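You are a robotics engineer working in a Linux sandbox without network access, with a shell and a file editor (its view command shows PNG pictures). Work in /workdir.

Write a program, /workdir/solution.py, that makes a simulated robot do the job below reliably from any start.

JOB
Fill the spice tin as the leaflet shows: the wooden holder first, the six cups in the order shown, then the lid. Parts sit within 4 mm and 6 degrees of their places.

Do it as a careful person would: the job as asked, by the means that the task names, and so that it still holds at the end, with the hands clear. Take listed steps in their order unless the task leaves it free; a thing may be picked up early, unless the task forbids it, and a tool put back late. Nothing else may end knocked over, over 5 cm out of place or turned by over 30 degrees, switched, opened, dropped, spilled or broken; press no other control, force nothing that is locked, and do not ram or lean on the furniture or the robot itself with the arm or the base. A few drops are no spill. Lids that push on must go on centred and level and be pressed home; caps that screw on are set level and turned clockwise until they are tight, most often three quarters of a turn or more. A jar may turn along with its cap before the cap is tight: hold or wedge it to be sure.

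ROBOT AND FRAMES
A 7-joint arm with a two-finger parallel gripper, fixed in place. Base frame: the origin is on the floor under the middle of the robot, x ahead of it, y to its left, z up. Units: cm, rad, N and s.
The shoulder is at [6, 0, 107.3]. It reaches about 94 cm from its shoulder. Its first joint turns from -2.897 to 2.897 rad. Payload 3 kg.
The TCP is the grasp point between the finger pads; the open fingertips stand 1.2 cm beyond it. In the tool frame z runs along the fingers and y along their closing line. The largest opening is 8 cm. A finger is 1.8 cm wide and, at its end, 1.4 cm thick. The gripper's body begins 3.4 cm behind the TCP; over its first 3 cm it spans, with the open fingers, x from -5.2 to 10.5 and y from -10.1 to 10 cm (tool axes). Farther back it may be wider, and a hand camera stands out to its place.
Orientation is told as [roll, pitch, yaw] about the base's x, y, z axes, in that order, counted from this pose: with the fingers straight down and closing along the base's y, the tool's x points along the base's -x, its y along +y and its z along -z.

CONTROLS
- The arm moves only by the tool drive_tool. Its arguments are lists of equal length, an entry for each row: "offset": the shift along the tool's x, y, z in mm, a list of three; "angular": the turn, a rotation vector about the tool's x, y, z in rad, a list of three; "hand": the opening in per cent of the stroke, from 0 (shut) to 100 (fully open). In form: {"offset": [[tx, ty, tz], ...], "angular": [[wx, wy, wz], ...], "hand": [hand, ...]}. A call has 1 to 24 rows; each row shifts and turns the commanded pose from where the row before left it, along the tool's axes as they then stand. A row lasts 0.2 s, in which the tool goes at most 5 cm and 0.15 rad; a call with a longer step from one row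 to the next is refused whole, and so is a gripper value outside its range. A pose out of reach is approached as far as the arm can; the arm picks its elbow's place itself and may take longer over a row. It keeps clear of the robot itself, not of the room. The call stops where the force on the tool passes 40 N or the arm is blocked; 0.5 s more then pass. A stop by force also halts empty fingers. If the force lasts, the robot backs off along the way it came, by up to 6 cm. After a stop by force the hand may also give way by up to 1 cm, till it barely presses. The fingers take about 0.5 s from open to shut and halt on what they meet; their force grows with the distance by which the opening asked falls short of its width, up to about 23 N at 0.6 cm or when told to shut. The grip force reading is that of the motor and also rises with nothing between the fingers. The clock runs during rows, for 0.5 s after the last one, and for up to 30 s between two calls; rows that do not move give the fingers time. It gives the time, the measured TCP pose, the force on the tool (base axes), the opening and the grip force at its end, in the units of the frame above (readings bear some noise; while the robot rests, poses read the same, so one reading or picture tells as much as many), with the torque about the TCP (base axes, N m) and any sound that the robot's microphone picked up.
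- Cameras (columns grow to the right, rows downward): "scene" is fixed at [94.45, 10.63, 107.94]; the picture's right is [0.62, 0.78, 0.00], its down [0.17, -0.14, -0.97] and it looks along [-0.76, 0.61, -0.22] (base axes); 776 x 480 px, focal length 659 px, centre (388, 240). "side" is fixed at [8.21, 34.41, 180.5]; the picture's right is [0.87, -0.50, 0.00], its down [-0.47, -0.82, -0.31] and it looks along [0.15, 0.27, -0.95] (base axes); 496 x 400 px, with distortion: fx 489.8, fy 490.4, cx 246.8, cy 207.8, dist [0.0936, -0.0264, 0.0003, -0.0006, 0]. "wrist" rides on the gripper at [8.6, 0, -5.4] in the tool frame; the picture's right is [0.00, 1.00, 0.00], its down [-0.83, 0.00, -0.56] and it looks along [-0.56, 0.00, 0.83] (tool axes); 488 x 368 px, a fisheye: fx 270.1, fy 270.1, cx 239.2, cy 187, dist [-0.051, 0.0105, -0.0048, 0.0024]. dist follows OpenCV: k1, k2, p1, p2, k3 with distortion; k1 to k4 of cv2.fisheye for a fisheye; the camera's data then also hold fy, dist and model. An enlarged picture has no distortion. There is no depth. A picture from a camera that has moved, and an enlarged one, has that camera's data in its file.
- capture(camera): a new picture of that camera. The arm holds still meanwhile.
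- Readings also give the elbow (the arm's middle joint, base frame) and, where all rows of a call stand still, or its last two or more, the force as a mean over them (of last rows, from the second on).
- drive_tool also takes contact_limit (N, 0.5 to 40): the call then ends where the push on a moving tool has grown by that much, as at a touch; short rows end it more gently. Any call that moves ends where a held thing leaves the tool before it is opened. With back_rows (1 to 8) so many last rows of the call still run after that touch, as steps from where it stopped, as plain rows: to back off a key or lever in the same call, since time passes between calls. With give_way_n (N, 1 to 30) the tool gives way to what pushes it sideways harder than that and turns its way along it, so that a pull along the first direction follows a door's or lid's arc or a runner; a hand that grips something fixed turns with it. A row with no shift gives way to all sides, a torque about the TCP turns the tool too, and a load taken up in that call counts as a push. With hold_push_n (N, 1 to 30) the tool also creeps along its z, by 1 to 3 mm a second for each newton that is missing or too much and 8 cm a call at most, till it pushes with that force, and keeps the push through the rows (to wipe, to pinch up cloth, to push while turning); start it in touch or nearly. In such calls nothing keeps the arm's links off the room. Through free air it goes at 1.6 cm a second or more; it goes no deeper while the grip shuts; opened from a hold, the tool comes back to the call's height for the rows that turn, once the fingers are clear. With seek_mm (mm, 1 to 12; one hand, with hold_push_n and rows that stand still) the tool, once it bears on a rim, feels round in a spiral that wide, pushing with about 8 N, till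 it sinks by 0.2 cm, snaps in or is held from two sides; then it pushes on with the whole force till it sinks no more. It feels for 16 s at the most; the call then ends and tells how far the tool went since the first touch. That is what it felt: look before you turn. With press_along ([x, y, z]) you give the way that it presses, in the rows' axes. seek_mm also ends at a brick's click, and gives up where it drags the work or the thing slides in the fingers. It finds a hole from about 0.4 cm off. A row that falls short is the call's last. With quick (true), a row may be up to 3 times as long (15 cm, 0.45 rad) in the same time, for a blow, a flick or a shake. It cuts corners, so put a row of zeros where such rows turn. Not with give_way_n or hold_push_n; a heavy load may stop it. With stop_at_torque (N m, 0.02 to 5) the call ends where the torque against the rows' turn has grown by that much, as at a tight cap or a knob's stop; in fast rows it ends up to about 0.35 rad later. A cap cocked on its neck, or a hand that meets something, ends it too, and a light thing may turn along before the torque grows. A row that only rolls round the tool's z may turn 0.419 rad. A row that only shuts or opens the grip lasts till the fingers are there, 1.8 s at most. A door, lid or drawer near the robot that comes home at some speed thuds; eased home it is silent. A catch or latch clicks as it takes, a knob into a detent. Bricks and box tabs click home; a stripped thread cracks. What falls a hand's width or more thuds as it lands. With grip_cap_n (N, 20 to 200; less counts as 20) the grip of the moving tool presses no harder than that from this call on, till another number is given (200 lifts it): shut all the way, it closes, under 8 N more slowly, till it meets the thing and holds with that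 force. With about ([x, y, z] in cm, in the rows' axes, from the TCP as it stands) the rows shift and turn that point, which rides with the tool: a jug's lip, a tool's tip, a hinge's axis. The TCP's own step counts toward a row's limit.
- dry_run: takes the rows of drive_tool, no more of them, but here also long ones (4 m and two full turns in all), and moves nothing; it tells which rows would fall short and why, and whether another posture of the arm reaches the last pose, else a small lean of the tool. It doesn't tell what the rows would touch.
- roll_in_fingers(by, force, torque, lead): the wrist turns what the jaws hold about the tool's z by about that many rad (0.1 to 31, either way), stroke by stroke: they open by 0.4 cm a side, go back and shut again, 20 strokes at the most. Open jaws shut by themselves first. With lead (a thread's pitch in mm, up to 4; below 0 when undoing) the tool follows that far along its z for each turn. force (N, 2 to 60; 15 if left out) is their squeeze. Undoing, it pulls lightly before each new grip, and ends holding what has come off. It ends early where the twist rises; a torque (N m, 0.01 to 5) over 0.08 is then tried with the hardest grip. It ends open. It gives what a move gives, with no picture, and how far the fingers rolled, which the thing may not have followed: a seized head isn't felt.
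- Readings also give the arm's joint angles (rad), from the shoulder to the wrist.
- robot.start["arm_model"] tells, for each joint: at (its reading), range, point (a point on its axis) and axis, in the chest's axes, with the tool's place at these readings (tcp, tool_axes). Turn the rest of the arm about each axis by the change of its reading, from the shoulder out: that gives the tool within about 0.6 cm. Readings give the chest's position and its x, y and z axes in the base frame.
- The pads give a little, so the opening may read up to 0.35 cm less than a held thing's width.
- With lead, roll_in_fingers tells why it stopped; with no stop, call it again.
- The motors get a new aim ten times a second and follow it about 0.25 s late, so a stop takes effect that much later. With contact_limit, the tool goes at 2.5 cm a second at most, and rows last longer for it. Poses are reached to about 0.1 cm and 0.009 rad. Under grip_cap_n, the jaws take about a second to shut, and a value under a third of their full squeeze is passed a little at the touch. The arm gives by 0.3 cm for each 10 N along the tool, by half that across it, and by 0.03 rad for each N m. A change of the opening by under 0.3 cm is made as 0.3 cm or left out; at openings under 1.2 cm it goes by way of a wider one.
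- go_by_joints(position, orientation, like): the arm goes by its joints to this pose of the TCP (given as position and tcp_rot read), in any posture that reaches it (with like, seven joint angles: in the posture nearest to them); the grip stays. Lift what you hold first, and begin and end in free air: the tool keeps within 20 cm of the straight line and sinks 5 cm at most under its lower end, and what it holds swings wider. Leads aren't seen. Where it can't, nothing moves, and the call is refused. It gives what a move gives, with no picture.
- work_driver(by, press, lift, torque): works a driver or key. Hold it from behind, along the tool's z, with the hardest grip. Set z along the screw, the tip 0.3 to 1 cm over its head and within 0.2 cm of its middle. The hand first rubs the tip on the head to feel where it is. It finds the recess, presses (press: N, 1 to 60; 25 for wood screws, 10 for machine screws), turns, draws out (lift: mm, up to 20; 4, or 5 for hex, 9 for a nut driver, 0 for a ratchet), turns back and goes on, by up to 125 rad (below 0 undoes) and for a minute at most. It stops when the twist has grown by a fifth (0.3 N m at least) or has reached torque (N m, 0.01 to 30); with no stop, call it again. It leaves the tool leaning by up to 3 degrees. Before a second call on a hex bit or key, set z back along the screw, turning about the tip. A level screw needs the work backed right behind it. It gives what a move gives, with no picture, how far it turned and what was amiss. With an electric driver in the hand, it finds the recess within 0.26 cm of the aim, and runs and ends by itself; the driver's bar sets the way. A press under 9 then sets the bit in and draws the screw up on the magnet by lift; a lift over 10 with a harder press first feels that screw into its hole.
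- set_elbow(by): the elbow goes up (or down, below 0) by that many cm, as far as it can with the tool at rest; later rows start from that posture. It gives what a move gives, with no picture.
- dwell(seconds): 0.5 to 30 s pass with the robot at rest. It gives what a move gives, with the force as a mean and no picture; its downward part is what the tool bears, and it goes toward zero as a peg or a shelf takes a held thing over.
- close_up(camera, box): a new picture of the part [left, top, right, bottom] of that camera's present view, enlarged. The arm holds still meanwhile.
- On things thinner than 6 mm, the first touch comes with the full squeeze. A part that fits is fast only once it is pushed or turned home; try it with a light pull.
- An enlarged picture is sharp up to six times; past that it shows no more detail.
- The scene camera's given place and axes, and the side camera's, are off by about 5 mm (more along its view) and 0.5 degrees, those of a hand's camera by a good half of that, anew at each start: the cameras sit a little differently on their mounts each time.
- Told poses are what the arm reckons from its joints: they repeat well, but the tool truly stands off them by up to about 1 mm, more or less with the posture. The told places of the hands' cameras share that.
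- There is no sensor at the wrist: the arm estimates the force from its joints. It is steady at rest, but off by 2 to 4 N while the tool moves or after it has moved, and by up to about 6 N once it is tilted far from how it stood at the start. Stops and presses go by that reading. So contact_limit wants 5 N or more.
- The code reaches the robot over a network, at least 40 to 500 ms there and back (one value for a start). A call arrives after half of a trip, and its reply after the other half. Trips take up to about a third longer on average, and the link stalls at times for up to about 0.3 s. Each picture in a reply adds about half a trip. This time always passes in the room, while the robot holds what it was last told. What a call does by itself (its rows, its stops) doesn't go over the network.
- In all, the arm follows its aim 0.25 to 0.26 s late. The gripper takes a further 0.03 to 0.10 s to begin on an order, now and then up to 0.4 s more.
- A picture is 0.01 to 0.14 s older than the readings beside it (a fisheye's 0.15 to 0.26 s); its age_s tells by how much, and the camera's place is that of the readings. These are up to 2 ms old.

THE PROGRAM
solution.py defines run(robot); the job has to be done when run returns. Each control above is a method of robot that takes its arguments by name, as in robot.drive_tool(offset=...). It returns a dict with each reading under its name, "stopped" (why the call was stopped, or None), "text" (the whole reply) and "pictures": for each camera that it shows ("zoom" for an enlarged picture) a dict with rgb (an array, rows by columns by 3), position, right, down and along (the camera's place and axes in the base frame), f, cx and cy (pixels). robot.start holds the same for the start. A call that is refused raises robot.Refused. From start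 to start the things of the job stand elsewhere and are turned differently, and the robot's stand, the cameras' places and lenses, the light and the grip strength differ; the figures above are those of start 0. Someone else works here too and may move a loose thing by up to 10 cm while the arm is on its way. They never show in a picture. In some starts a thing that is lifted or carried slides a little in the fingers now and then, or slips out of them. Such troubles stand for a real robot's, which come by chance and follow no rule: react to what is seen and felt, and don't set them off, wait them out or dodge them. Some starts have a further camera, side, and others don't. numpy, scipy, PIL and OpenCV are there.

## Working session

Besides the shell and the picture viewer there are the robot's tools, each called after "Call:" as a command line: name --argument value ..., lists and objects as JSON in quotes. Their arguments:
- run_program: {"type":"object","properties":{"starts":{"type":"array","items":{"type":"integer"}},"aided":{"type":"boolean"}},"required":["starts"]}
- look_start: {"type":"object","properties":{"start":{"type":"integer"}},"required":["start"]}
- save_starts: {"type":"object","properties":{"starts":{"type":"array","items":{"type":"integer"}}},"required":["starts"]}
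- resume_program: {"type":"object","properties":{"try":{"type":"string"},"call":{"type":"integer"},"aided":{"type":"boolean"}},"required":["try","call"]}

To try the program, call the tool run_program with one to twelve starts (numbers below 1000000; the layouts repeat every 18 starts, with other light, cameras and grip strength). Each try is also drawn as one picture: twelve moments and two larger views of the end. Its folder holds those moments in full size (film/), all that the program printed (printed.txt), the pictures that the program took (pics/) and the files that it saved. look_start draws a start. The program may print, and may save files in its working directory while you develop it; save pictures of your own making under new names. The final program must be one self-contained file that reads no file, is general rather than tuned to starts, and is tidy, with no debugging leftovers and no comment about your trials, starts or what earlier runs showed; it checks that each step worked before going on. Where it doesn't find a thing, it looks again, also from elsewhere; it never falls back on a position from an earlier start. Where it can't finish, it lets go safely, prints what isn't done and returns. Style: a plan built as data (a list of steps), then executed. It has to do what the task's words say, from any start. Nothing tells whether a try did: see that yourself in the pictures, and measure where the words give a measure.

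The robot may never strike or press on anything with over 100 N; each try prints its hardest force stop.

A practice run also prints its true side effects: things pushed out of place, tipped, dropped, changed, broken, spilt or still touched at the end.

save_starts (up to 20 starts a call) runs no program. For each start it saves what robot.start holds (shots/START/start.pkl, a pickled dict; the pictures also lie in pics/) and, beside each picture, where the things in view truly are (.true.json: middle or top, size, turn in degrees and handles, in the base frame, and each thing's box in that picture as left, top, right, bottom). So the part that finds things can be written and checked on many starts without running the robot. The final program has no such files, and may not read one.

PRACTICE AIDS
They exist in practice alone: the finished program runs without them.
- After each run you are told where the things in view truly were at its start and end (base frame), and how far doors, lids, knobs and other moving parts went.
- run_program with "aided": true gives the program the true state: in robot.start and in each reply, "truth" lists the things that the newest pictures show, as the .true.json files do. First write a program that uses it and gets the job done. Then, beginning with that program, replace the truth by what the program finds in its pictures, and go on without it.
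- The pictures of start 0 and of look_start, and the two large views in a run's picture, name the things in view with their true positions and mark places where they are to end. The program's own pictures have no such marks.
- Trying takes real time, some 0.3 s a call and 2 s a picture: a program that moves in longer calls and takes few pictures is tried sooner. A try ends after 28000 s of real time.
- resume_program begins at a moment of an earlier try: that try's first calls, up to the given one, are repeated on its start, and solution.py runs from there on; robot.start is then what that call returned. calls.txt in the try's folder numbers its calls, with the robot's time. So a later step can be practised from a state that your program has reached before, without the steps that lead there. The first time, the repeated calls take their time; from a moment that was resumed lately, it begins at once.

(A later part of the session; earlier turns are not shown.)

View /tmp/a.png

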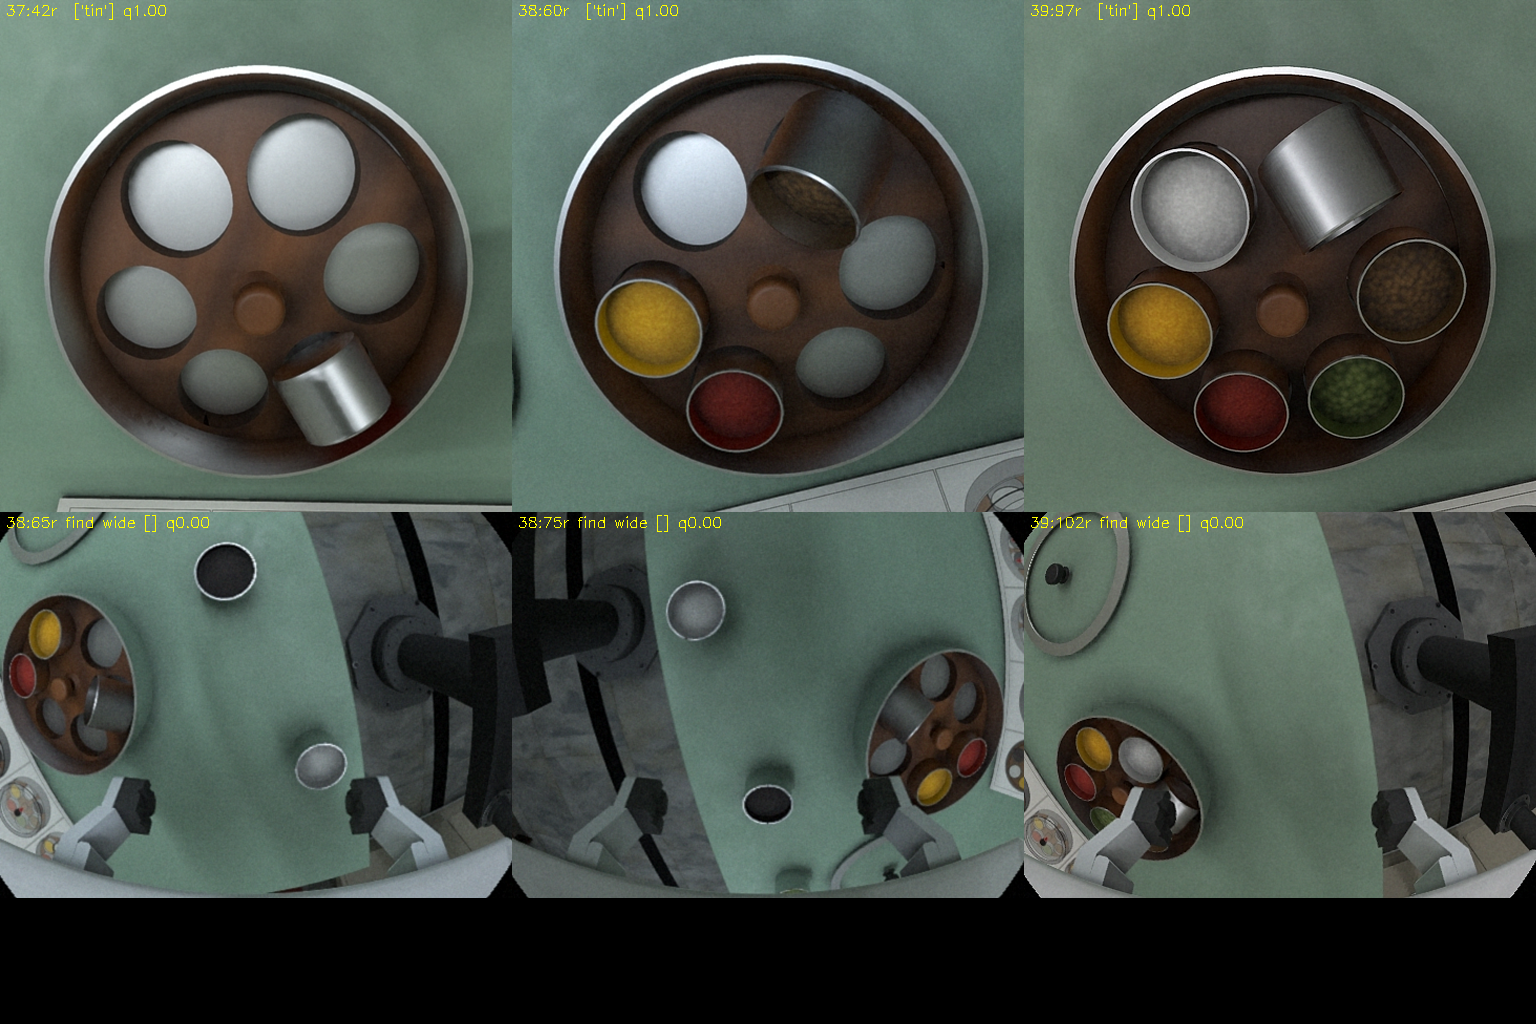

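```bash
cd /workdir && ls . src dev runs && wc -l src/*.py && cat build.sh && cat src/10_geometry.py src/20_vision.py
```

```text
.:
build.sh
dev
old
pics
runs
shots
solution.py
src
start0

dev:
base.py
c1.py
c2.py
c3.py
e1.py
f1.py
f2.py
f3.py
f4.py
faults.txt
gather.py
inject.py
lib.py
m1.py
m2.py
mont.py
p1.py
p2.py
qs.py
r1.py
r2.py
r3.py
see.py
show.py
slips.py
sub.py
sum.py
t1.py
t2.py
tail.py

runs:
002_start2
003_start9
004_start9
005_start0
005_start11
005_start13
005_start16
005_start2
005_start8
006_start9
007_start9
008_start8
008_start9
009_start0
009_start1
009_start10
009_start11
009_start12
009_start13
009_start2
009_start3
009_start4
009_start5
009_start6
009_start7
010_start10
010_start14
010_start15
010_start17
010_start18
010_start20
010_start22
010_start23
010_start25
010_start26
010_start31
010_start34
011_start36
011_start37
011_start38
011_start39
012_start40
012_start41
012_start42
012_start43
012_start44
012_start45
012_start46
012_start47
012_start48
012_start49
012_start50
012_start51

src:
10_geometry.py
20_vision.py
30_arm.py
40_grip.py
50_eye.py
60_job.py
  109 src/10_geometry.py
  290 src/20_vision.py
  129 src/30_arm.py
   69 src/40_grip.py
  142 src/50_eye.py
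  314 src/60_job.py
 1053 total
#!/bin/sh
cd /workdir
if [ "$1" = final ]; then cat src/[0-9]*.py > solution.py; else cat src/[0-9]*.py dev/tail.py > solution.py; fi
if [ "$1" = inject ]; then python -c "print(open('dev/inject.py').read() % open('dev/faults.txt').read())" >> solution.py; fi
python -c "import ast;ast.parse(open('solution.py').read())" && wc -l solution.py
"""Fill the spice tin as its leaflet shows: the holder, the six cups, then the lid.

Every part is found with the hand camera, measured again in the fingers, lowered under a
force guard and checked in a new picture. Units: cm, rad, N. Poses are 4 x 4 matrices.
"""
from dataclasses import dataclass

import cv2
import numpy as np
from scipy.optimize import least_squares
from scipy.spatial.transform import Rotation

UP = np.array([0.0, 0.0, 1.0])


# ---------------------------------------------------------------- poses

def frame(position=(0, 0, 0), turn=(0, 0, 0)):
    """The pose with this position and rotation vector."""
    pose = np.eye(4)
    pose[:3, :3] = Rotation.from_rotvec(turn).as_matrix()
    pose[:3, 3] = position
    return pose


def nudge(pose, shift=(0, 0, 0), turn=(0, 0, 0)):
    """The pose shifted along, and turned on the spot about, the base's axes."""
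    moved = frame(pose[:3, 3] + shift, turn)
    moved[:3, :3] = moved[:3, :3] @ pose[:3, :3]
    return moved


def carry(pose, points):
    return points @ pose[:3, :3].T + pose[:3, 3]


def relative(pose, other):
    return np.linalg.inv(pose) @ other


def bearing(vector):
    return np.arctan2(vector[1], vector[0])


def direction(angle):
    return np.array([np.cos(angle), np.sin(angle), 0.0])


def wrap(angle, period=2 * np.pi):
    return (angle + period / 2) % period - period / 2


def tilt(pose):
    return np.arccos(np.clip(pose[2, 2], -1, 1))


def apart(pose, other):
    """Distance between two poses as seen from above."""
    return np.linalg.norm(pose[:2, 3] - other[:2, 3])


def circle(centre, radius, count):
    angles = np.linspace(0, 2 * np.pi, count, endpoint=False)
    return centre + radius * np.column_stack([np.cos(angles), np.sin(angles), 0 * angles])


# ---------------------------------------------------------------- parts

@dataclass(frozen=True)
class Shape:
    """A round part. Its origin is the middle of its top face's edges, z points up."""
    rings: tuple            # visible circular edges: x, y, z, radius
    solids: tuple           # tubes about its axis: inner radius, outer radius, bottom, top
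    foot: float             # from the origin down to what it stands on
    grip_z: float = 0.0     # height at which the fingers take it
    width: float = 0.0      # its width there
    turns: int = 72         # in how many turns about its axis it counts as the same

    @property
    def radius(self):
        return self.rings[0][3]


# The holder's holes by their hour in the leaflet's view from above; its x points to twelve.
HOLES = {hour: 6.2 * direction(-hour * np.pi / 6) for hour in range(1, 12, 2)}
CUP = Shape(rings=((0, 0, 0, 2.6), (0, 0, 0, 2.49)),
            solids=((0, 2.6, -4.2, 0),), foot=4.2, grip_z=0.0, width=5.1)
HOLDER = Shape(rings=((0, 0, 0, 9.4), *((*hole, 2.7) for hole in HOLES.values())),
               solids=((0, 9.4, -1.6, 0), (0, 1.25, 0, 2.7)), foot=1.6, grip_z=2.0, width=2.5, turns=6)
LID = Shape(rings=((0, 0, 0, 10.05), (0, 0, 0, 8.54)),
            solids=((8.5, 10.05, -0.85, 0), (0, 1.25, 0, 2.45)), foot=0.85, grip_z=1.8, width=2.5)
TIN = Shape(rings=((0, 0, 0, 10.0), (0, 0, 0, 9.755)), solids=((9.75, 10.0, -5.1, 0),), foot=5.1)
SPICES = ("chilli", "turmeric", "cumin", "fennel", "salt", "mustard")
SHAPES = {"tin": TIN, "holder": HOLDER, "lid": LID, **dict.fromkeys(SPICES, CUP)}
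TABLE_HEIGHT = 74.0         # nominal; every part's height is measured


def distance_to(bodies, points):
    """Distance of each point from the nearest of the bodies, given as (shape, pose)."""
    nearest = np.full(points.shape[:-1], np.inf)
    for shape, pose in bodies:
        local = (points - pose[:3, 3]) @ pose[:3, :3]
        radius, height = np.hypot(local[..., 0], local[..., 1]), local[..., 2]
        for inner, outer, bottom, top in shape.solids:
            across = np.maximum(radius - outer, inner - radius if inner else -np.inf)
            along = np.maximum(height - top, bottom - height)
            outside = np.hypot(np.maximum(across, 0), np.maximum(along, 0))
            nearest = np.minimum(nearest, outside + np.minimum(np.maximum(across, along), 0))
    return nearest


# ---------------------------------------------------------------- pictures

VIVID = 2 * np.eye(3) - 1 / 3     # doubles hue against brightness: steel differs little else


def edge_field(image, blur):
    """Edge direction (as a doubled angle) at every pixel, of length 0 (flat) to 1 (clear)."""
    image = cv2.GaussianBlur(cv2.transform(image, VIVID), (0, 0), blur)
    slope = cv2.Sobel(image, -1, 1, 0) + 1j * cv2.Sobel(image, -1, 0, 1)
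    power = (np.abs(slope) ** 2).sum(-1)
    grain = np.median(power[power > 0]) if power.any() else 1.0
    field = (slope ** 2).sum(-1) / (power + 6 * grain + 60)
    return np.dstack([field.real, field.imag]).astype(np.float32)


def read_at(image, pixels):
    """Values of an image at any array of pixel positions; zero outside of it."""
    flat = pixels.reshape(-1, 2).astype(np.float32)
    padded = np.resize(flat, (-(-len(flat) // 1000), 1000, 2))
    values = cv2.remap(image, padded, None, cv2.INTER_LINEAR)
    return values.reshape(-1, image.shape[2])[:len(flat)].reshape(*pixels.shape[:-1], -1)


def told_pose(picture):
    """The pose of a picture's camera as the robot tells it."""
    axes = np.column_stack([picture[axis] for axis in ("right", "down", "along")])
    return frame(picture["position"], Rotation.from_matrix(axes).as_rotvec())


def project(lens, camera, points):
    """Pixel positions of points, for a picture's lens at a camera pose."""
    x, y, z = np.moveaxis((points - camera[:3, 3]) @ camera[:3, :3], -1, 0)
    if lens.get("model") == "fisheye":
        across = np.hypot(x, y) + 1e-9
        angle = np.arctan2(across, z)
        scale = angle * np.polyval([*lens["dist"][::-1], 1], np.minimum(angle, 1.3) ** 2) / across
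    else:
        scale = 1 / np.maximum(z, 1e-3)
        if lens.get("model") == "radial":
            spread = np.minimum((x * x + y * y) * scale ** 2, 1)
            scale = scale * np.polyval([lens["dist"][1], lens["dist"][0], 1], spread)
    return np.stack([lens["f"] * x * scale + lens["cx"] - 0.5,
                     lens.get("fy", lens["f"]) * y * scale + lens["cy"] - 0.5], -1)


def finger_thickness(depth):
    """How thick a finger is at this depth along the tool's z."""
    return np.interp(depth, [-2.1, -0.3, 1.2], [2.7, 1.75, 1.45])


class View:
    """A picture with its camera, and with the hand that stands in the way of that camera."""

    def __init__(self, picture, camera=None, tool=None, opening=0.0):
        self.picture, self.tool, self.opening = picture, tool, opening
        self.camera = told_pose(picture) if camera is None else camera
        self.image = picture["rgb"].astype(np.float32)
        self.smooth = cv2.GaussianBlur(self.image, (0, 0), 0.8)
        self.field = edge_field(self.image, 0.9)

    def project(self, points):
        return project(self.picture, self.camera, points)

    def sees(self, points, bodies=()):
        """Which points lie in the picture, hidden by neither the hand nor the bodies."""
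        pixels = self.project(points)
        size = np.array(self.image.shape[1::-1])
        seen = np.all((pixels > 4) & (pixels < size - 5), -1)
        if self.picture.get("model") == "fisheye":
            seen &= np.linalg.norm(pixels - size / 2, axis=-1) < 0.56 * size[0]
        rays = self.camera[:3, 3] - points
        if self.tool is not None:
            eye, ahead = relative(self.tool, self.camera)[:3, 3], -rays @ self.tool[:3, :3]
            for depth in (1.2, 0.7, 0.1, -0.5, -1.3, -2.1, -3.3):
                share = (depth - eye[2]) / np.maximum(ahead[..., 2], 1e-6)
                x, y = eye[0] + share * ahead[..., 0], np.abs(eye[1] + share * ahead[..., 1])
                half = finger_thickness(depth) / 2
                finger = (np.abs(x) < 1.3) & (np.abs(y - self.opening / 2 - half) < half + 0.2)
                seen &= ~((share < 1) & (finger | ((depth < -3) & (x < 2.6))))
        lengths = np.linalg.norm(rays, axis=-1, keepdims=True)
        steps = np.arange(0.1, 14, 0.25)
        along = points[..., None, :] + (rays / lengths)[..., None, :] * steps[:, None]
        margin = np.minimum(0.12, 0.2 * steps - 0.05)
        return seen & np.all(distance_to(bodies, along) > margin, -1)

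    def colour_at(self, points):
        return np.log(read_at(self.smooth, self.project(points)) + 4)

    def table_colour(self):
        """The colour of the green table top, or None if too little of it shows."""
        colours = np.log(self.smooth[::3, ::3].reshape(-1, 3) + 4)
        green = colours[(colours @ [-1, 2, -1] > 0.27) & (colours @ [-1, 1, 0] > 0.13)
                        & (colours @ [0, 1, -1] < 0.45)]
        return np.median(green, 0) if len(green) > 0.05 * len(colours) else None


# ---------------------------------------------------------------- measuring a part

def outline(group, others=()):
    """Points along a group of bodies' edges, and the edges' directions there.

    The holder's edges are left out where a steel wall beside them mirrors the wood.
    """
    steel = [(shape, pose) for shape, pose in (*group, *others) if shape is not HOLDER]
    points, tangents = [], []
    for shape, pose in group:
        for x, y, z, radius in shape.rings:
            spokes = circle(np.zeros(3), 1.0, int(60 * radius ** 0.6))
            ring = carry(pose, [x, y, z] + radius * spokes)
            shown = distance_to(steel if shape is HOLDER else [], ring) > 0.6
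            points.append(ring[shown])
            tangents.append(np.cross(UP, spokes[shown]) @ pose[:3, :3].T)
    return np.vstack(points), np.vstack(tangents)


def image_normals(view, points, tangents):
    along = view.project(points + 0.01 * tangents) - view.project(points)
    along /= np.linalg.norm(along, axis=-1, keepdims=True) + 1e-12
    return np.stack([along[..., 1], -along[..., 0]], -1)


def edge_match(field, pixels, normals):
    """How well the edge field agrees with edges of these normals at these pixels."""
    doubled = np.stack([normals[..., 0] ** 2 - normals[..., 1] ** 2, 2 * normals.prod(-1)], -1)
    return (read_at(field, pixels) * doubled).sum(-1)


def search_change(view, points, tangents, pivot, spread):
    """The shift and turn within the spread that lay these edges best on the picture's.

    Random trials narrow down from a blurred edge field to a sharp one. They are drawn along
    the directions in which the edges' image changes independently.
    """
    random = np.random.default_rng()
    normals, arms = image_normals(view, points, tangents), points - pivot
    moves = [*np.eye(3), *(np.cross(axis, arms) for axis in np.eye(3))]
    rates = [((view.project(points + 0.01 * move) - view.project(points)) * normals).sum(-1) / 0.01
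             for move in moves]
    _, gains, ways = np.linalg.svd(np.transpose(rates) * spread / len(points) ** 0.5, full_matrices=False)
    best, reach, blur = np.zeros((1, 6)), np.ones(6), max(1.5, gains[0] / 6)
    while True:
        trials = np.repeat(best, 1800 // len(best), 0)
        trials = trials + (random.uniform(-1, 1, trials.shape) * reach) @ ways * spread
        trials = np.clip(np.vstack([best, trials]), -1.2 * spread, 1.2 * spread)
        turns = Rotation.from_rotvec(trials[:, 3:]).as_matrix().transpose(0, 2, 1)
        moved = arms @ turns + pivot + trials[:, None, :3]
        score = edge_match(cv2.GaussianBlur(view.field, (0, 0), blur), view.project(moved),
                           image_normals(view, moved, tangents @ turns)).mean(-1)
        best = trials[np.argsort(-score)[:24]]
        if blur < 0.8:
            return best[0]
        reach = np.minimum(reach, 1.2 * blur / (gains + 1e-9))
        blur /= 1.6


def nearest_edges(view, pixels, normals, window):
    """Where the picture's edge lies along each normal, and how clear it is (0 to 1)."""
    offsets = np.arange(-window - 1, window + 1.01, 0.25)
    profiles = read_at(view.smooth, pixels[:, None] + offsets[:, None] * normals[:, None])
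    contrast = np.linalg.norm((profiles[:, 6:] - profiles[:, :-6]) @ VIVID, axis=-1)
    offsets = offsets[4:-4]
    before, here, after = contrast[:, :-2], contrast[:, 1:-1], contrast[:, 2:]
    peaks = np.where((here >= before) & (here > after), np.sqrt(here), 0)
    pick = np.arange(len(pixels)), (peaks / (1 + (offsets / window) ** 2)).argmax(1)
    fine = 0.5 * (before - after)[pick] / np.minimum((before + after - 2 * here)[pick], -1e-6)
    found = pixels + (offsets[pick[1]] + 0.25 * np.clip(fine, -1, 1))[:, None] * normals
    return found, np.where(peaks[pick] > 0, np.clip(edge_match(view.field, found, normals), 0, 1), 0)


def fit(view, group, spread, others=()):
    """The motion that lays the edges of a rigid group of bodies on the picture's.

    The spread bounds its shift along the base's axes and its turn about them, at the first
    body. Returns the share of the visible edges that the picture confirms, and the motion.
    """
    spread, pivot = np.maximum(spread, 1e-4), group[0][1][:3, 3]
    points, tangents = outline(group, others)

    def motion(change):
        return frame(pivot + change[:3], change[3:]) @ frame(-pivot)

    def visible(change):
        moved = [(shape, motion(change) @ pose) for shape, pose in group]
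        return np.flatnonzero(view.sees(carry(motion(change), points), [*moved, *others]))

    def misses(change):
        return ((view.project(carry(motion(change), points[seen])) - edges) * normals).sum(-1)

    change, seen = np.zeros(6), visible(np.zeros(6))
    if len(seen) >= 50:
        few = seen[::max(1, len(seen) // 120)]
        change = search_change(view, points[few], tangents[few], pivot, spread)
        seen = visible(change)
    if len(seen) < 50:
        return 0.0, np.eye(4)
    for window in (2.5, 2.0, 1.5, 1.5):
        moved = carry(motion(change), points[seen])
        normals = image_normals(view, moved, tangents[seen] @ motion(change)[:3, :3].T)
        edges, clear = nearest_edges(view, view.project(moved), normals, window)
        for _ in range(3):
            weights = np.sqrt(clear / (1 + (misses(change) / (0.35 * window)) ** 2))
            change = least_squares(lambda c: np.r_[weights * misses(c), 2 * c / spread],
                                   change, x_scale=spread, method="lm", max_nfev=30).x
    return float(np.mean((np.abs(misses(change)) < 1.4) & (clear > 0.25))), motion(change)


def best_fit(view, group, spread, others):
    """As fit; short of a clear result, it also tries nearer by, and onward from the best so far."""
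    quality, motion = 0.0, np.eye(4)
    for share, onward in ((1.0, False), (0.3, False), (1.0, True)):
        start = motion if onward else np.eye(4)
        found, further = fit(view, [(shape, start @ pose) for shape, pose in group], share * spread, others)
        if found > quality:
            quality, motion = found, further @ start
        if quality > 0.9:
            break
    return quality, motion


# ---------------------------------------------------------------- finding parts

# Against the table top: log red/green, log blue/green, log green; then the tolerance of each.
COLOURS = {
    "table": ((0.0, 0.0, -0.2), (0.09, 0.11, 1.2)),
    "steel": ((0.15, 0.09, 0.1), (0.08, 0.11, 0.9)),
    "wood": ((0.55, -0.22, -0.9), (0.22, 0.22, 0.8)),
    "chilli": ((1.05, 0.0, -1.25), (0.45, 0.25, 0.9)),
    "turmeric": ((0.47, -1.0, -0.35), (0.2, 0.42, 0.8)),
    "cumin": ((0.41, -0.18, -1.05), (0.13, 0.18, 0.75)),
    "fennel": ((0.04, -0.36, -0.65), (0.12, 0.2, 0.75)),
    "salt": ((0.16, 0.11, -0.05), (0.08, 0.1, 0.6)),
    "mustard": ((0.21, 0.12, -1.35), (0.14, 0.15, 0.6)),
}
# How a part looks from above: in each zone (from radius, to radius) a colour shows or does not.
ZONES = {
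    "tin": (("table", False, 7.5, 9.7), ("table", True, 10.4, 11.4)),
    "holder": (("wood", True, 0, 3.3), ("wood", True, 8.7, 9.3), ("wood", False, 10.5, 11.5)),
    "lid": (("steel", True, 8.7, 9.8), ("steel", False, 4.0, 7.8)),
    **{name: ((name, True, 0, 2.1), (name, False, 3.0, 3.8)) for name in SPICES},
}


def likeness(colours, name):
    """From 0 to 1: how much log colours, taken against the table's, look like the named one."""
    middle, tolerance = COLOURS[name]
    misses = (colours @ np.array([[1, -1, 0], [0, -1, 1], [0, 1, 0]]).T - middle) / tolerance
    return 1 / (1 + (misses ** 2).sum(-1) ** 2)


def spice_in(view, cup, table_colour):
    """The spice that the cup at this pose looks to hold."""
    points = np.vstack([circle(-0.3 * UP, radius, 24) for radius in (0.4, 0.9, 1.4)])
    colour = np.percentile(view.colour_at(carry(cup, points)), 70, axis=0) - table_colour
    return max(SPICES, key=lambda name: likeness(colour, name))


def spot(view, name, centre, span, table_colour, bodies=()):
    """Up to three places, on the level of the centre, that look like the part; the best first."""
    shape = SHAPES[name]
    pitch = 0.15 if shape is CUP else 0.2
    half = int((shape.radius + 2) / pitch)
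    steps = pitch * np.arange(-int(span / pitch) - half, int(span / pitch) + half + 1)
    grid = centre + np.stack(np.broadcast_arrays(steps, steps[:, None], 0.0), -1)
    seen = cv2.resize(view.sees(grid[::4, ::4], bodies).astype(np.float32), grid.shape[1::-1]) > 0.99
    pixels = view.project(grid)
    field = edge_field(read_at(view.image, pixels) * seen[..., None], 1.0)
    colours = np.log(read_at(view.smooth, pixels) + 4) - table_colour
    y, x = np.mgrid[-half:half + 1, -half:half + 1] * pitch
    radius, angle = np.hypot(x, y), 2 * np.arctan2(y, x)

    def gather(layer, kernel):
        return cv2.filter2D((layer * seen).astype(np.float32), -1, kernel)[half:-half, half:-half]

    def mean_over(zone, *layers):
        total = sum(gather(layer, zone * weight) for layer, weight in layers)
        return np.clip(total / np.maximum(gather(seen, zone), 0.4 * zone.sum()), 0, 1)

    rims = sum(np.exp(-0.5 * ((radius - ring[3]) / (1.2 * pitch)) ** 2)
               for ring in shape.rings if ring[:2] == (0, 0))
    score = mean_over(rims, (field[..., 0], np.cos(angle)), (field[..., 1], np.sin(angle)))
    for colour, shows, inner, outer in ZONES[name]:
        match = likeness(colours, colour)
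        score *= mean_over(1.0 * ((radius >= inner) & (radius <= outer)), (match if shows else 1 - match, 1))
    places, grid, least = [], grid[half:-half, half:-half], max(0.06, 0.4 * score.max())
    while len(places) < 3 and score.max() > least:
        places.append(grid[np.unravel_index(score.argmax(), score.shape)])
        score[np.linalg.norm(grid - places[-1], axis=-1) < 0.6 * shape.radius] = 0
    return places
```

```bash
cd /workdir && cat src/30_arm.py src/40_grip.py
```

```text
# ---------------------------------------------------------------- arm

SHOULDER = np.array([6.0, 0.0, 107.3])
FINGERS_DOWN = frame(turn=(0, np.pi, 0))
ARM_REACH = 71.2            # shoulder to wrist, just short of a stretched elbow
TWIST_RANGE = (-1.85, 3.45)  # the hand's heading against the arm's azimuth
STROKE = 8.0


class Trouble(Exception):
    """A step has not worked and may be tried again."""


class Slipped(Trouble):
    """The part has left the fingers."""


def azimuth(position):
    return bearing(position - SHOULDER)


def tool_pose(position, heading, lean=0.0):
    """Fingers down, camera behind; leaning points the fingers towards the heading."""
    return frame(position, heading * UP) @ frame(turn=(0, -lean, 0)) @ FINGERS_DOWN


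def heading_of(tool):
    return bearing(tool[:3, 1]) - np.pi / 2


def twist_of(tool):
    middle = np.mean(TWIST_RANGE)
    return middle + wrap(heading_of(tool) - azimuth(tool[:3, 3]) - middle)


def overreach(tool):
    """How far the wrist would lie beyond the arm's reach; below 0 where it is within."""
    flange = tool[:3, 3] - 20.7 * tool[:3, 2] - SHOULDER
    along = flange @ tool[:3, 2]
    across = np.linalg.norm(flange - along * tool[:3, 2])
    return np.hypot(along, across - 8.8) - ARM_REACH


def reachable(tool):
    return overreach(tool) <= 0 and TWIST_RANGE[0] <= twist_of(tool) <= TWIST_RANGE[1]


def within_reach(tool):
    """The pose, drawn towards the robot as far as its reach demands."""
    while overreach(tool) > 0.3:
        tool = nudge(tool, -0.1 * direction(azimuth(tool[:3, 3])))
    return tool


def path_between(start, goal, step):
    """Poses on an arc about the shoulder, eased at both ends, turning the way the wrist allows."""
    upright = [nudge(pose, turn=-heading_of(pose) * UP)[:3, :3] for pose in (start, goal)]
    bend = Rotation.from_matrix(upright[1] @ upright[0].T).as_rotvec()
    first, last = (np.array([apart(pose, frame(SHOULDER)), pose[2, 3], azimuth(pose[:3, 3]), twist_of(pose)])
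                   for pose in (start, goal))
    outward, upward, swing, twist = change = last - first
    length = np.linalg.norm([outward, upward, swing * max(first[0], last[0])])
    rows = max(length / step, np.hypot(abs(swing) + abs(twist), np.linalg.norm(bend)) / 0.115)
    speeds = np.ones(max(1, int(np.ceil(rows))))
    if len(speeds) > 2:
        speeds = np.r_[1 / 3, 2 / 3, speeds[2:], 2 / 3, 1 / 3]
    poses = []
    for part in np.cumsum(speeds) / speeds.sum():
        radius, height, angle, twisted = first + part * change
        pose = frame((*(SHOULDER + radius * direction(angle))[:2], height), part * bend)
        pose[:3, :3] = pose[:3, :3] @ upright[0]
        poses.append(within_reach(nudge(pose, turn=(angle + twisted) * UP)))
    return poses


class Arm:
    """Moves the tool to absolute poses."""

    def __init__(self, robot):
        self.robot = robot
        self.reading = robot.start
        self.aim = self.pose
        self.gap = STROKE
        self.held = None

    @property
    def pose(self):
        turn = Rotation.from_euler("xyz", self.reading["tcp_rot"]).as_rotvec()
        return frame(self.reading["position"], turn) @ FINGERS_DOWN

    @property
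    def opening(self):
        return self.reading["opening"]

    def drive(self, poses, **options):
        """Run through the poses. False if a touch or a limit has ended the move early."""
        for first in range(0, len(poses), 24):
            chunk = poses[first:first + 24]
            steps = [relative(a, b) for a, b in zip([self.aim] + chunk, chunk)]
            self.reading = self.robot.drive_tool(
                offset=[(10 * step[:3, 3]).tolist() for step in steps],
                angular=[Rotation.from_matrix(step[:3, :3]).as_rotvec().tolist() for step in steps],
                hand=[100 * self.gap / STROKE] * len(steps), **options)
            stopped = self.reading["stopped"]
            self.follow(chunk[-1], stopped)
            if self.held and (self.opening < 1.0 or "left the tool" in (stopped or "")):
                raise Slipped("it slipped out of the fingers")
            if stopped:
                return False
        return True

    def follow(self, aim, stopped):
        """Keep track of the pose that the robot itself takes for the commanded one."""
        miss = relative(aim, self.pose)
        turn = Rotation.from_matrix(miss[:3, :3]).as_rotvec()
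        share = 1.0 if stopped or np.linalg.norm(miss[:3, 3]) > 1.5 else 0.15
        self.aim = aim @ frame(share * miss[:3, 3], share * turn)

    def move(self, *goals, step=3.0, **options):
        poses = [self.aim]
        for goal in goals:
            poses += path_between(poses[-1], goal, step)
        return self.drive(poses[1:] + [poses[-1]], **options)

    def set_gap(self, gap):
        self.gap = float(np.clip(gap, 0, STROKE))
        self.drive([self.aim] * 2)



# ---------------------------------------------------------------- choosing a grip

HEADINGS = np.linspace(0, 2 * np.pi, 72, endpoint=False)
LEANS = np.arange(-0.8, 0.36, 0.05)     # beyond these the camera or the hand's body comes too low


def hand_points(gap):
    """Points on the fingers and on the underside of the hand and its camera, in the tool frame."""
    fingers = [(x, side * (gap / 2 + part * finger_thickness(depth)), depth)
               for depth in (1.2, 0.6, 0.0, -0.6, -1.3, -2.1) for x in (-0.9, 0, 0.9)
               for part in (0, 0.5, 1) for side in (-1, 1)]
    body = [(x, y, z) for x, z, half in ((-2.1, -3.3, 10), (2.1, -3.3, 10), (-5.2, -6, 5), (10, -5.4, 4))
            for y in np.arange(-half, half + 1)]
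    return np.array(fingers + body)


def clearance(tools, gap, bodies):
    """How far the hand stays from the bodies and the table at each of the tool poses."""
    points = hand_points(gap) @ tools[:, :3, :3].transpose(0, 2, 1) + tools[:, None, :3, 3]
    near = [(shape, pose) for shape, pose in bodies if apart(pose, tools[0]) < shape.radius + 16]
    return np.minimum(distance_to(near, points), points[..., 2] - TABLE_HEIGHT).min(1)


def widest_gap(tool, shape, bodies):
    """The opening round a part that leaves the fingers as much room outside as inside."""
    plays = np.arange(0.3, 1.3, 0.1)
    room = [min(play, clearance(tool[None], shape.width + 2 * play, bodies)[0] + 0.1) for play in plays]
    return shape.width + 2 * plays[np.argmax(room)]


def rate_tools(tools, gap, bodies, room):
    """What speaks against each tool pose: lack of reach, or less than the wanted room."""
    reach = np.array([(0 if reachable(tool) else 50) + 0.1 * max(0, overreach(tool) + 1.5)
                      + 0.5 * max(0, abs(twist_of(tool) - np.mean(TWIST_RANGE)) - 2.45) for tool in tools])
    return reach + 3 * np.maximum(0, room - clearance(tools, gap, bodies))


def tools_about(pose, grip, turns):
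    """The tool poses that hold a part at this pose, for each of its turns about its axis."""
    return np.array([pose @ frame(turn=angle * UP) @ grip for angle in HEADINGS[::len(HEADINGS) // turns]])


def rate_placing(tools, shape, bodies, tin):
    """As rate_tools, and the camera should stand over the tin to see into it."""
    camera = tools[:, :2, 3] + 8.6 * tools[:, :2, 0]
    return rate_tools(tools, shape.width + 0.5, bodies, 0.4) + 0.02 * np.linalg.norm(camera - tin[:2, 3], axis=1)


def choose_grip(shape, pose, goal, bodies, tin):
    """The tool's pose in a part's frame that suits both where the part is and where it goes."""
    best = (np.inf, None)
    for lean in sorted(LEANS, key=abs):
        for offset in (0.0, 0.5, -0.5) if shape is CUP else (0.0,):
            cost = abs(lean) + 0.3 * abs(offset)
            if cost >= best[0]:
                continue
            grip = tool_pose((offset, 0, shape.grip_z), 0.0, lean)
            picks, places = (tools_about(end, grip, len(HEADINGS)) for end in (pose, goal))
            picking = rate_tools(picks, shape.width + 1.4, bodies, 0.8)
            picking += [0.02 * abs(twist_of(tool)) for tool in picks]
            placing = rate_placing(places, shape, bodies, tin).reshape(shape.turns, -1).min(0)
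            costs = cost + picking + np.tile(placing, shape.turns)
            if costs.min() < best[0]:
                best = costs.min(), relative(pose, picks[costs.argmin()])
    if best[0] >= 50:
        raise Trouble("it is out of reach")
    return best[1]
```

```bash
cd /workdir && cat src/50_eye.py
```

```text
# ---------------------------------------------------------------- knowing where the parts are

# How far a part may be from its expected pose: along x, y, z, then about them.
STANDING = (1.0, 1.0, 0.8, 0.0, 0.0, 0.15)
JUST_FOUND = (1.0, 1.0, 0.8, 0.0, 0.0, 0.53)
ASKEW = (1.5, 1.5, 2.0, 0.4, 0.4, 0.53)
LOOSE = (0.7, 0.7, 0.7, 0.15, 0.15, 0.15)
SETTLED = (0.3, 0.3, 0.15, 0.0, 0.0, 0.03)
# The share of its visible edges that a picture has to show of a known part, and of a new find.
KNOWN, NEW = 0.62, 0.7


class Eye:
    """Finds and measures the parts with the hand camera, and remembers their poses."""

    def __init__(self, robot, arm):
        self.robot, self.arm = robot, arm
        self.lens = robot.start["pictures"]["wrist"]
        self.mount = relative(arm.pose, told_pose(self.lens))
        self.table_colour = None
        self.poses = {}             # in the base frame, but the held part's in the tool frame
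        self.packed = ["tin"]       # the tin and what moves with it

    @property
    def camera(self):
        return self.arm.pose @ self.mount

    def pose(self, name):
        return self.arm.pose @ self.poses[name] if name == self.arm.held else self.poses[name]

    def keep(self, name, pose):
        self.poses[name] = relative(self.arm.pose, pose) if name == self.arm.held else pose

    def hold(self, name):
        """Note which part rides with the tool from now on, if any."""
        poses = {known: self.pose(known) for known in self.poses}
        self.arm.held = name
        for known, pose in poses.items():
            self.keep(known, pose)

    def bodies_but(self, *names):
        return [(SHAPES[name], self.pose(name)) for name in self.poses if name not in names]

    def view_of(self, reply, camera):
        return View(reply["pictures"][camera], self.camera, self.arm.pose, self.arm.opening)

    def wide(self):
        view = self.view_of(self.robot.capture(camera="wrist"), "wrist")
        if view.table_colour() is not None:
            self.table_colour = view.table_colour()
        return view

    def zoom(self, pose, radius):
        """A picture, as large as can be, of the disc of this radius about the pose."""
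        pixels = project(self.lens, self.camera, carry(pose, circle(np.zeros(3), radius, 36)))
        size = np.array(self.lens["rgb"].shape[1::-1])
        box = np.r_[np.clip(pixels.min(0), 0, size - 40), np.clip(pixels.max(0), 40, size)]
        if max(box[2:] - box[:2]) > 0.65 * size[0]:
            return self.wide()
        return self.view_of(self.robot.close_up(camera="wrist", box=box.astype(int).tolist()), "zoom")

    def measure(self, names, spread, new_place=None):
        """Measure parts as one rigid group, near the first one's pose. False if they aren't there."""
        first, known = names[0], new_place is None
        guess = self.pose(first) if known else new_place
        group = [(SHAPES[first], guess)]
        group += [(SHAPES[name], guess @ relative(self.pose(first), self.pose(name))) for name in names[1:]]
        view = self.zoom(guess, SHAPES[first].radius + spread[0])
        spread = np.array(spread) * (1, 1, 1, 1, 1, "holder" in names)
        quality, motion = best_fit(view, group, spread, self.bodies_but(*names))
        if quality < (KNOWN if known else NEW) or not (known or self.plausible(first, motion @ guess, view)):
            return False
        for name, (_, pose) in zip(names, group):
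            self.keep(name, motion @ pose)
        return True

    def plausible(self, name, pose, view):
        """Whether a find stands on the table or on another part, and a cup holds the right spice."""
        shape = SHAPES[name]
        underside = carry(pose, np.vstack([circle(-shape.foot * UP, share * shape.radius, 72)
                                           for share in (0.4, 0.7, 1.0)]))
        stands = np.abs(underside[:, 2] - TABLE_HEIGHT).max() < 1.0
        leans = distance_to(self.bodies_but(*self.group(name)), underside).min() < 0.6
        return (stands or leans) and (shape is not CUP or spice_in(view, pose, self.table_colour) == name)

    def group(self, name):
        return self.packed if name == "tin" else [name]

    def locate(self, names, centre, span, fallen=False):
        """Search one wide picture for parts, and confirm each close up. Returns those not found."""
        view = self.wide()
        if self.table_colour is None:
            return names
        hiding = [(SHAPES[name], self.pose(name)) for name in [self.arm.held] if name]
        rests = ((0.0, JUST_FOUND), (0.0, ASKEW), (2.5, ASKEW), (5.0, ASKEW)) if fallen else ((0.0, JUST_FOUND),)

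        def found(name):
            last = self.poses[name] if name == "tin" and name in self.poses else np.eye(4)
            for rise, spread in rests:
                level = np.r_[centre[:2], TABLE_HEIGHT + SHAPES[name].foot + rise]
                for place in spot(view, name, level, span, self.table_colour, hiding):
                    if self.measure(self.group(name), spread, nudge(last, place - last[:3, 3])):
                        return True
            return False

        return [name for name in names if not found(name)]

    def track(self, name):
        """Measure a part anew where it was; if it is gone, search the picture round about."""
        spread = STANDING if tilt(self.pose(name)) < 0.02 else LOOSE
        if not self.measure(self.group(name), spread) and self.locate([name], self.pose(name)[:3, 3], 16):
            raise Trouble(f"the {name} is not where it was")

    def confirm(self, name):
        """See that a part has not moved, but keep its pose as it was measured from a better side."""
        poses = dict(self.poses)
        there = self.measure(self.group(name), SETTLED) and apart(poses[name], self.poses[name]) < 0.35
        self.poses = poses
        if not there:
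            raise Trouble(f"the {name} is not where it was")

    def track_held(self):
        if not (self.measure([self.arm.held], LOOSE) or self.measure([self.arm.held], ASKEW)):
            raise Trouble("it cannot be made out in the fingers")

    def adjust_mount(self, sightings):
        """Correct the camera's mount so that sightings of one point agree. False if none does.

        A sighting is the tool's pose, and the point as the camera measured it from there.
        """
        def misses(values):
            mount = self.mount @ frame(values[:3], values[3:])
            points = np.array([carry(tool @ mount, point) for tool, point in sightings])
            return (points - points.mean(0)).ravel()

        values = least_squares(lambda v: np.r_[misses(v) / 0.03, v[:3] / 0.3, v[3:] / 0.005], np.zeros(6)).x
        if np.abs(misses(values)).max() > 0.12:
            return False
        self.mount = self.mount @ frame(values[:3], values[3:])
        return True
```

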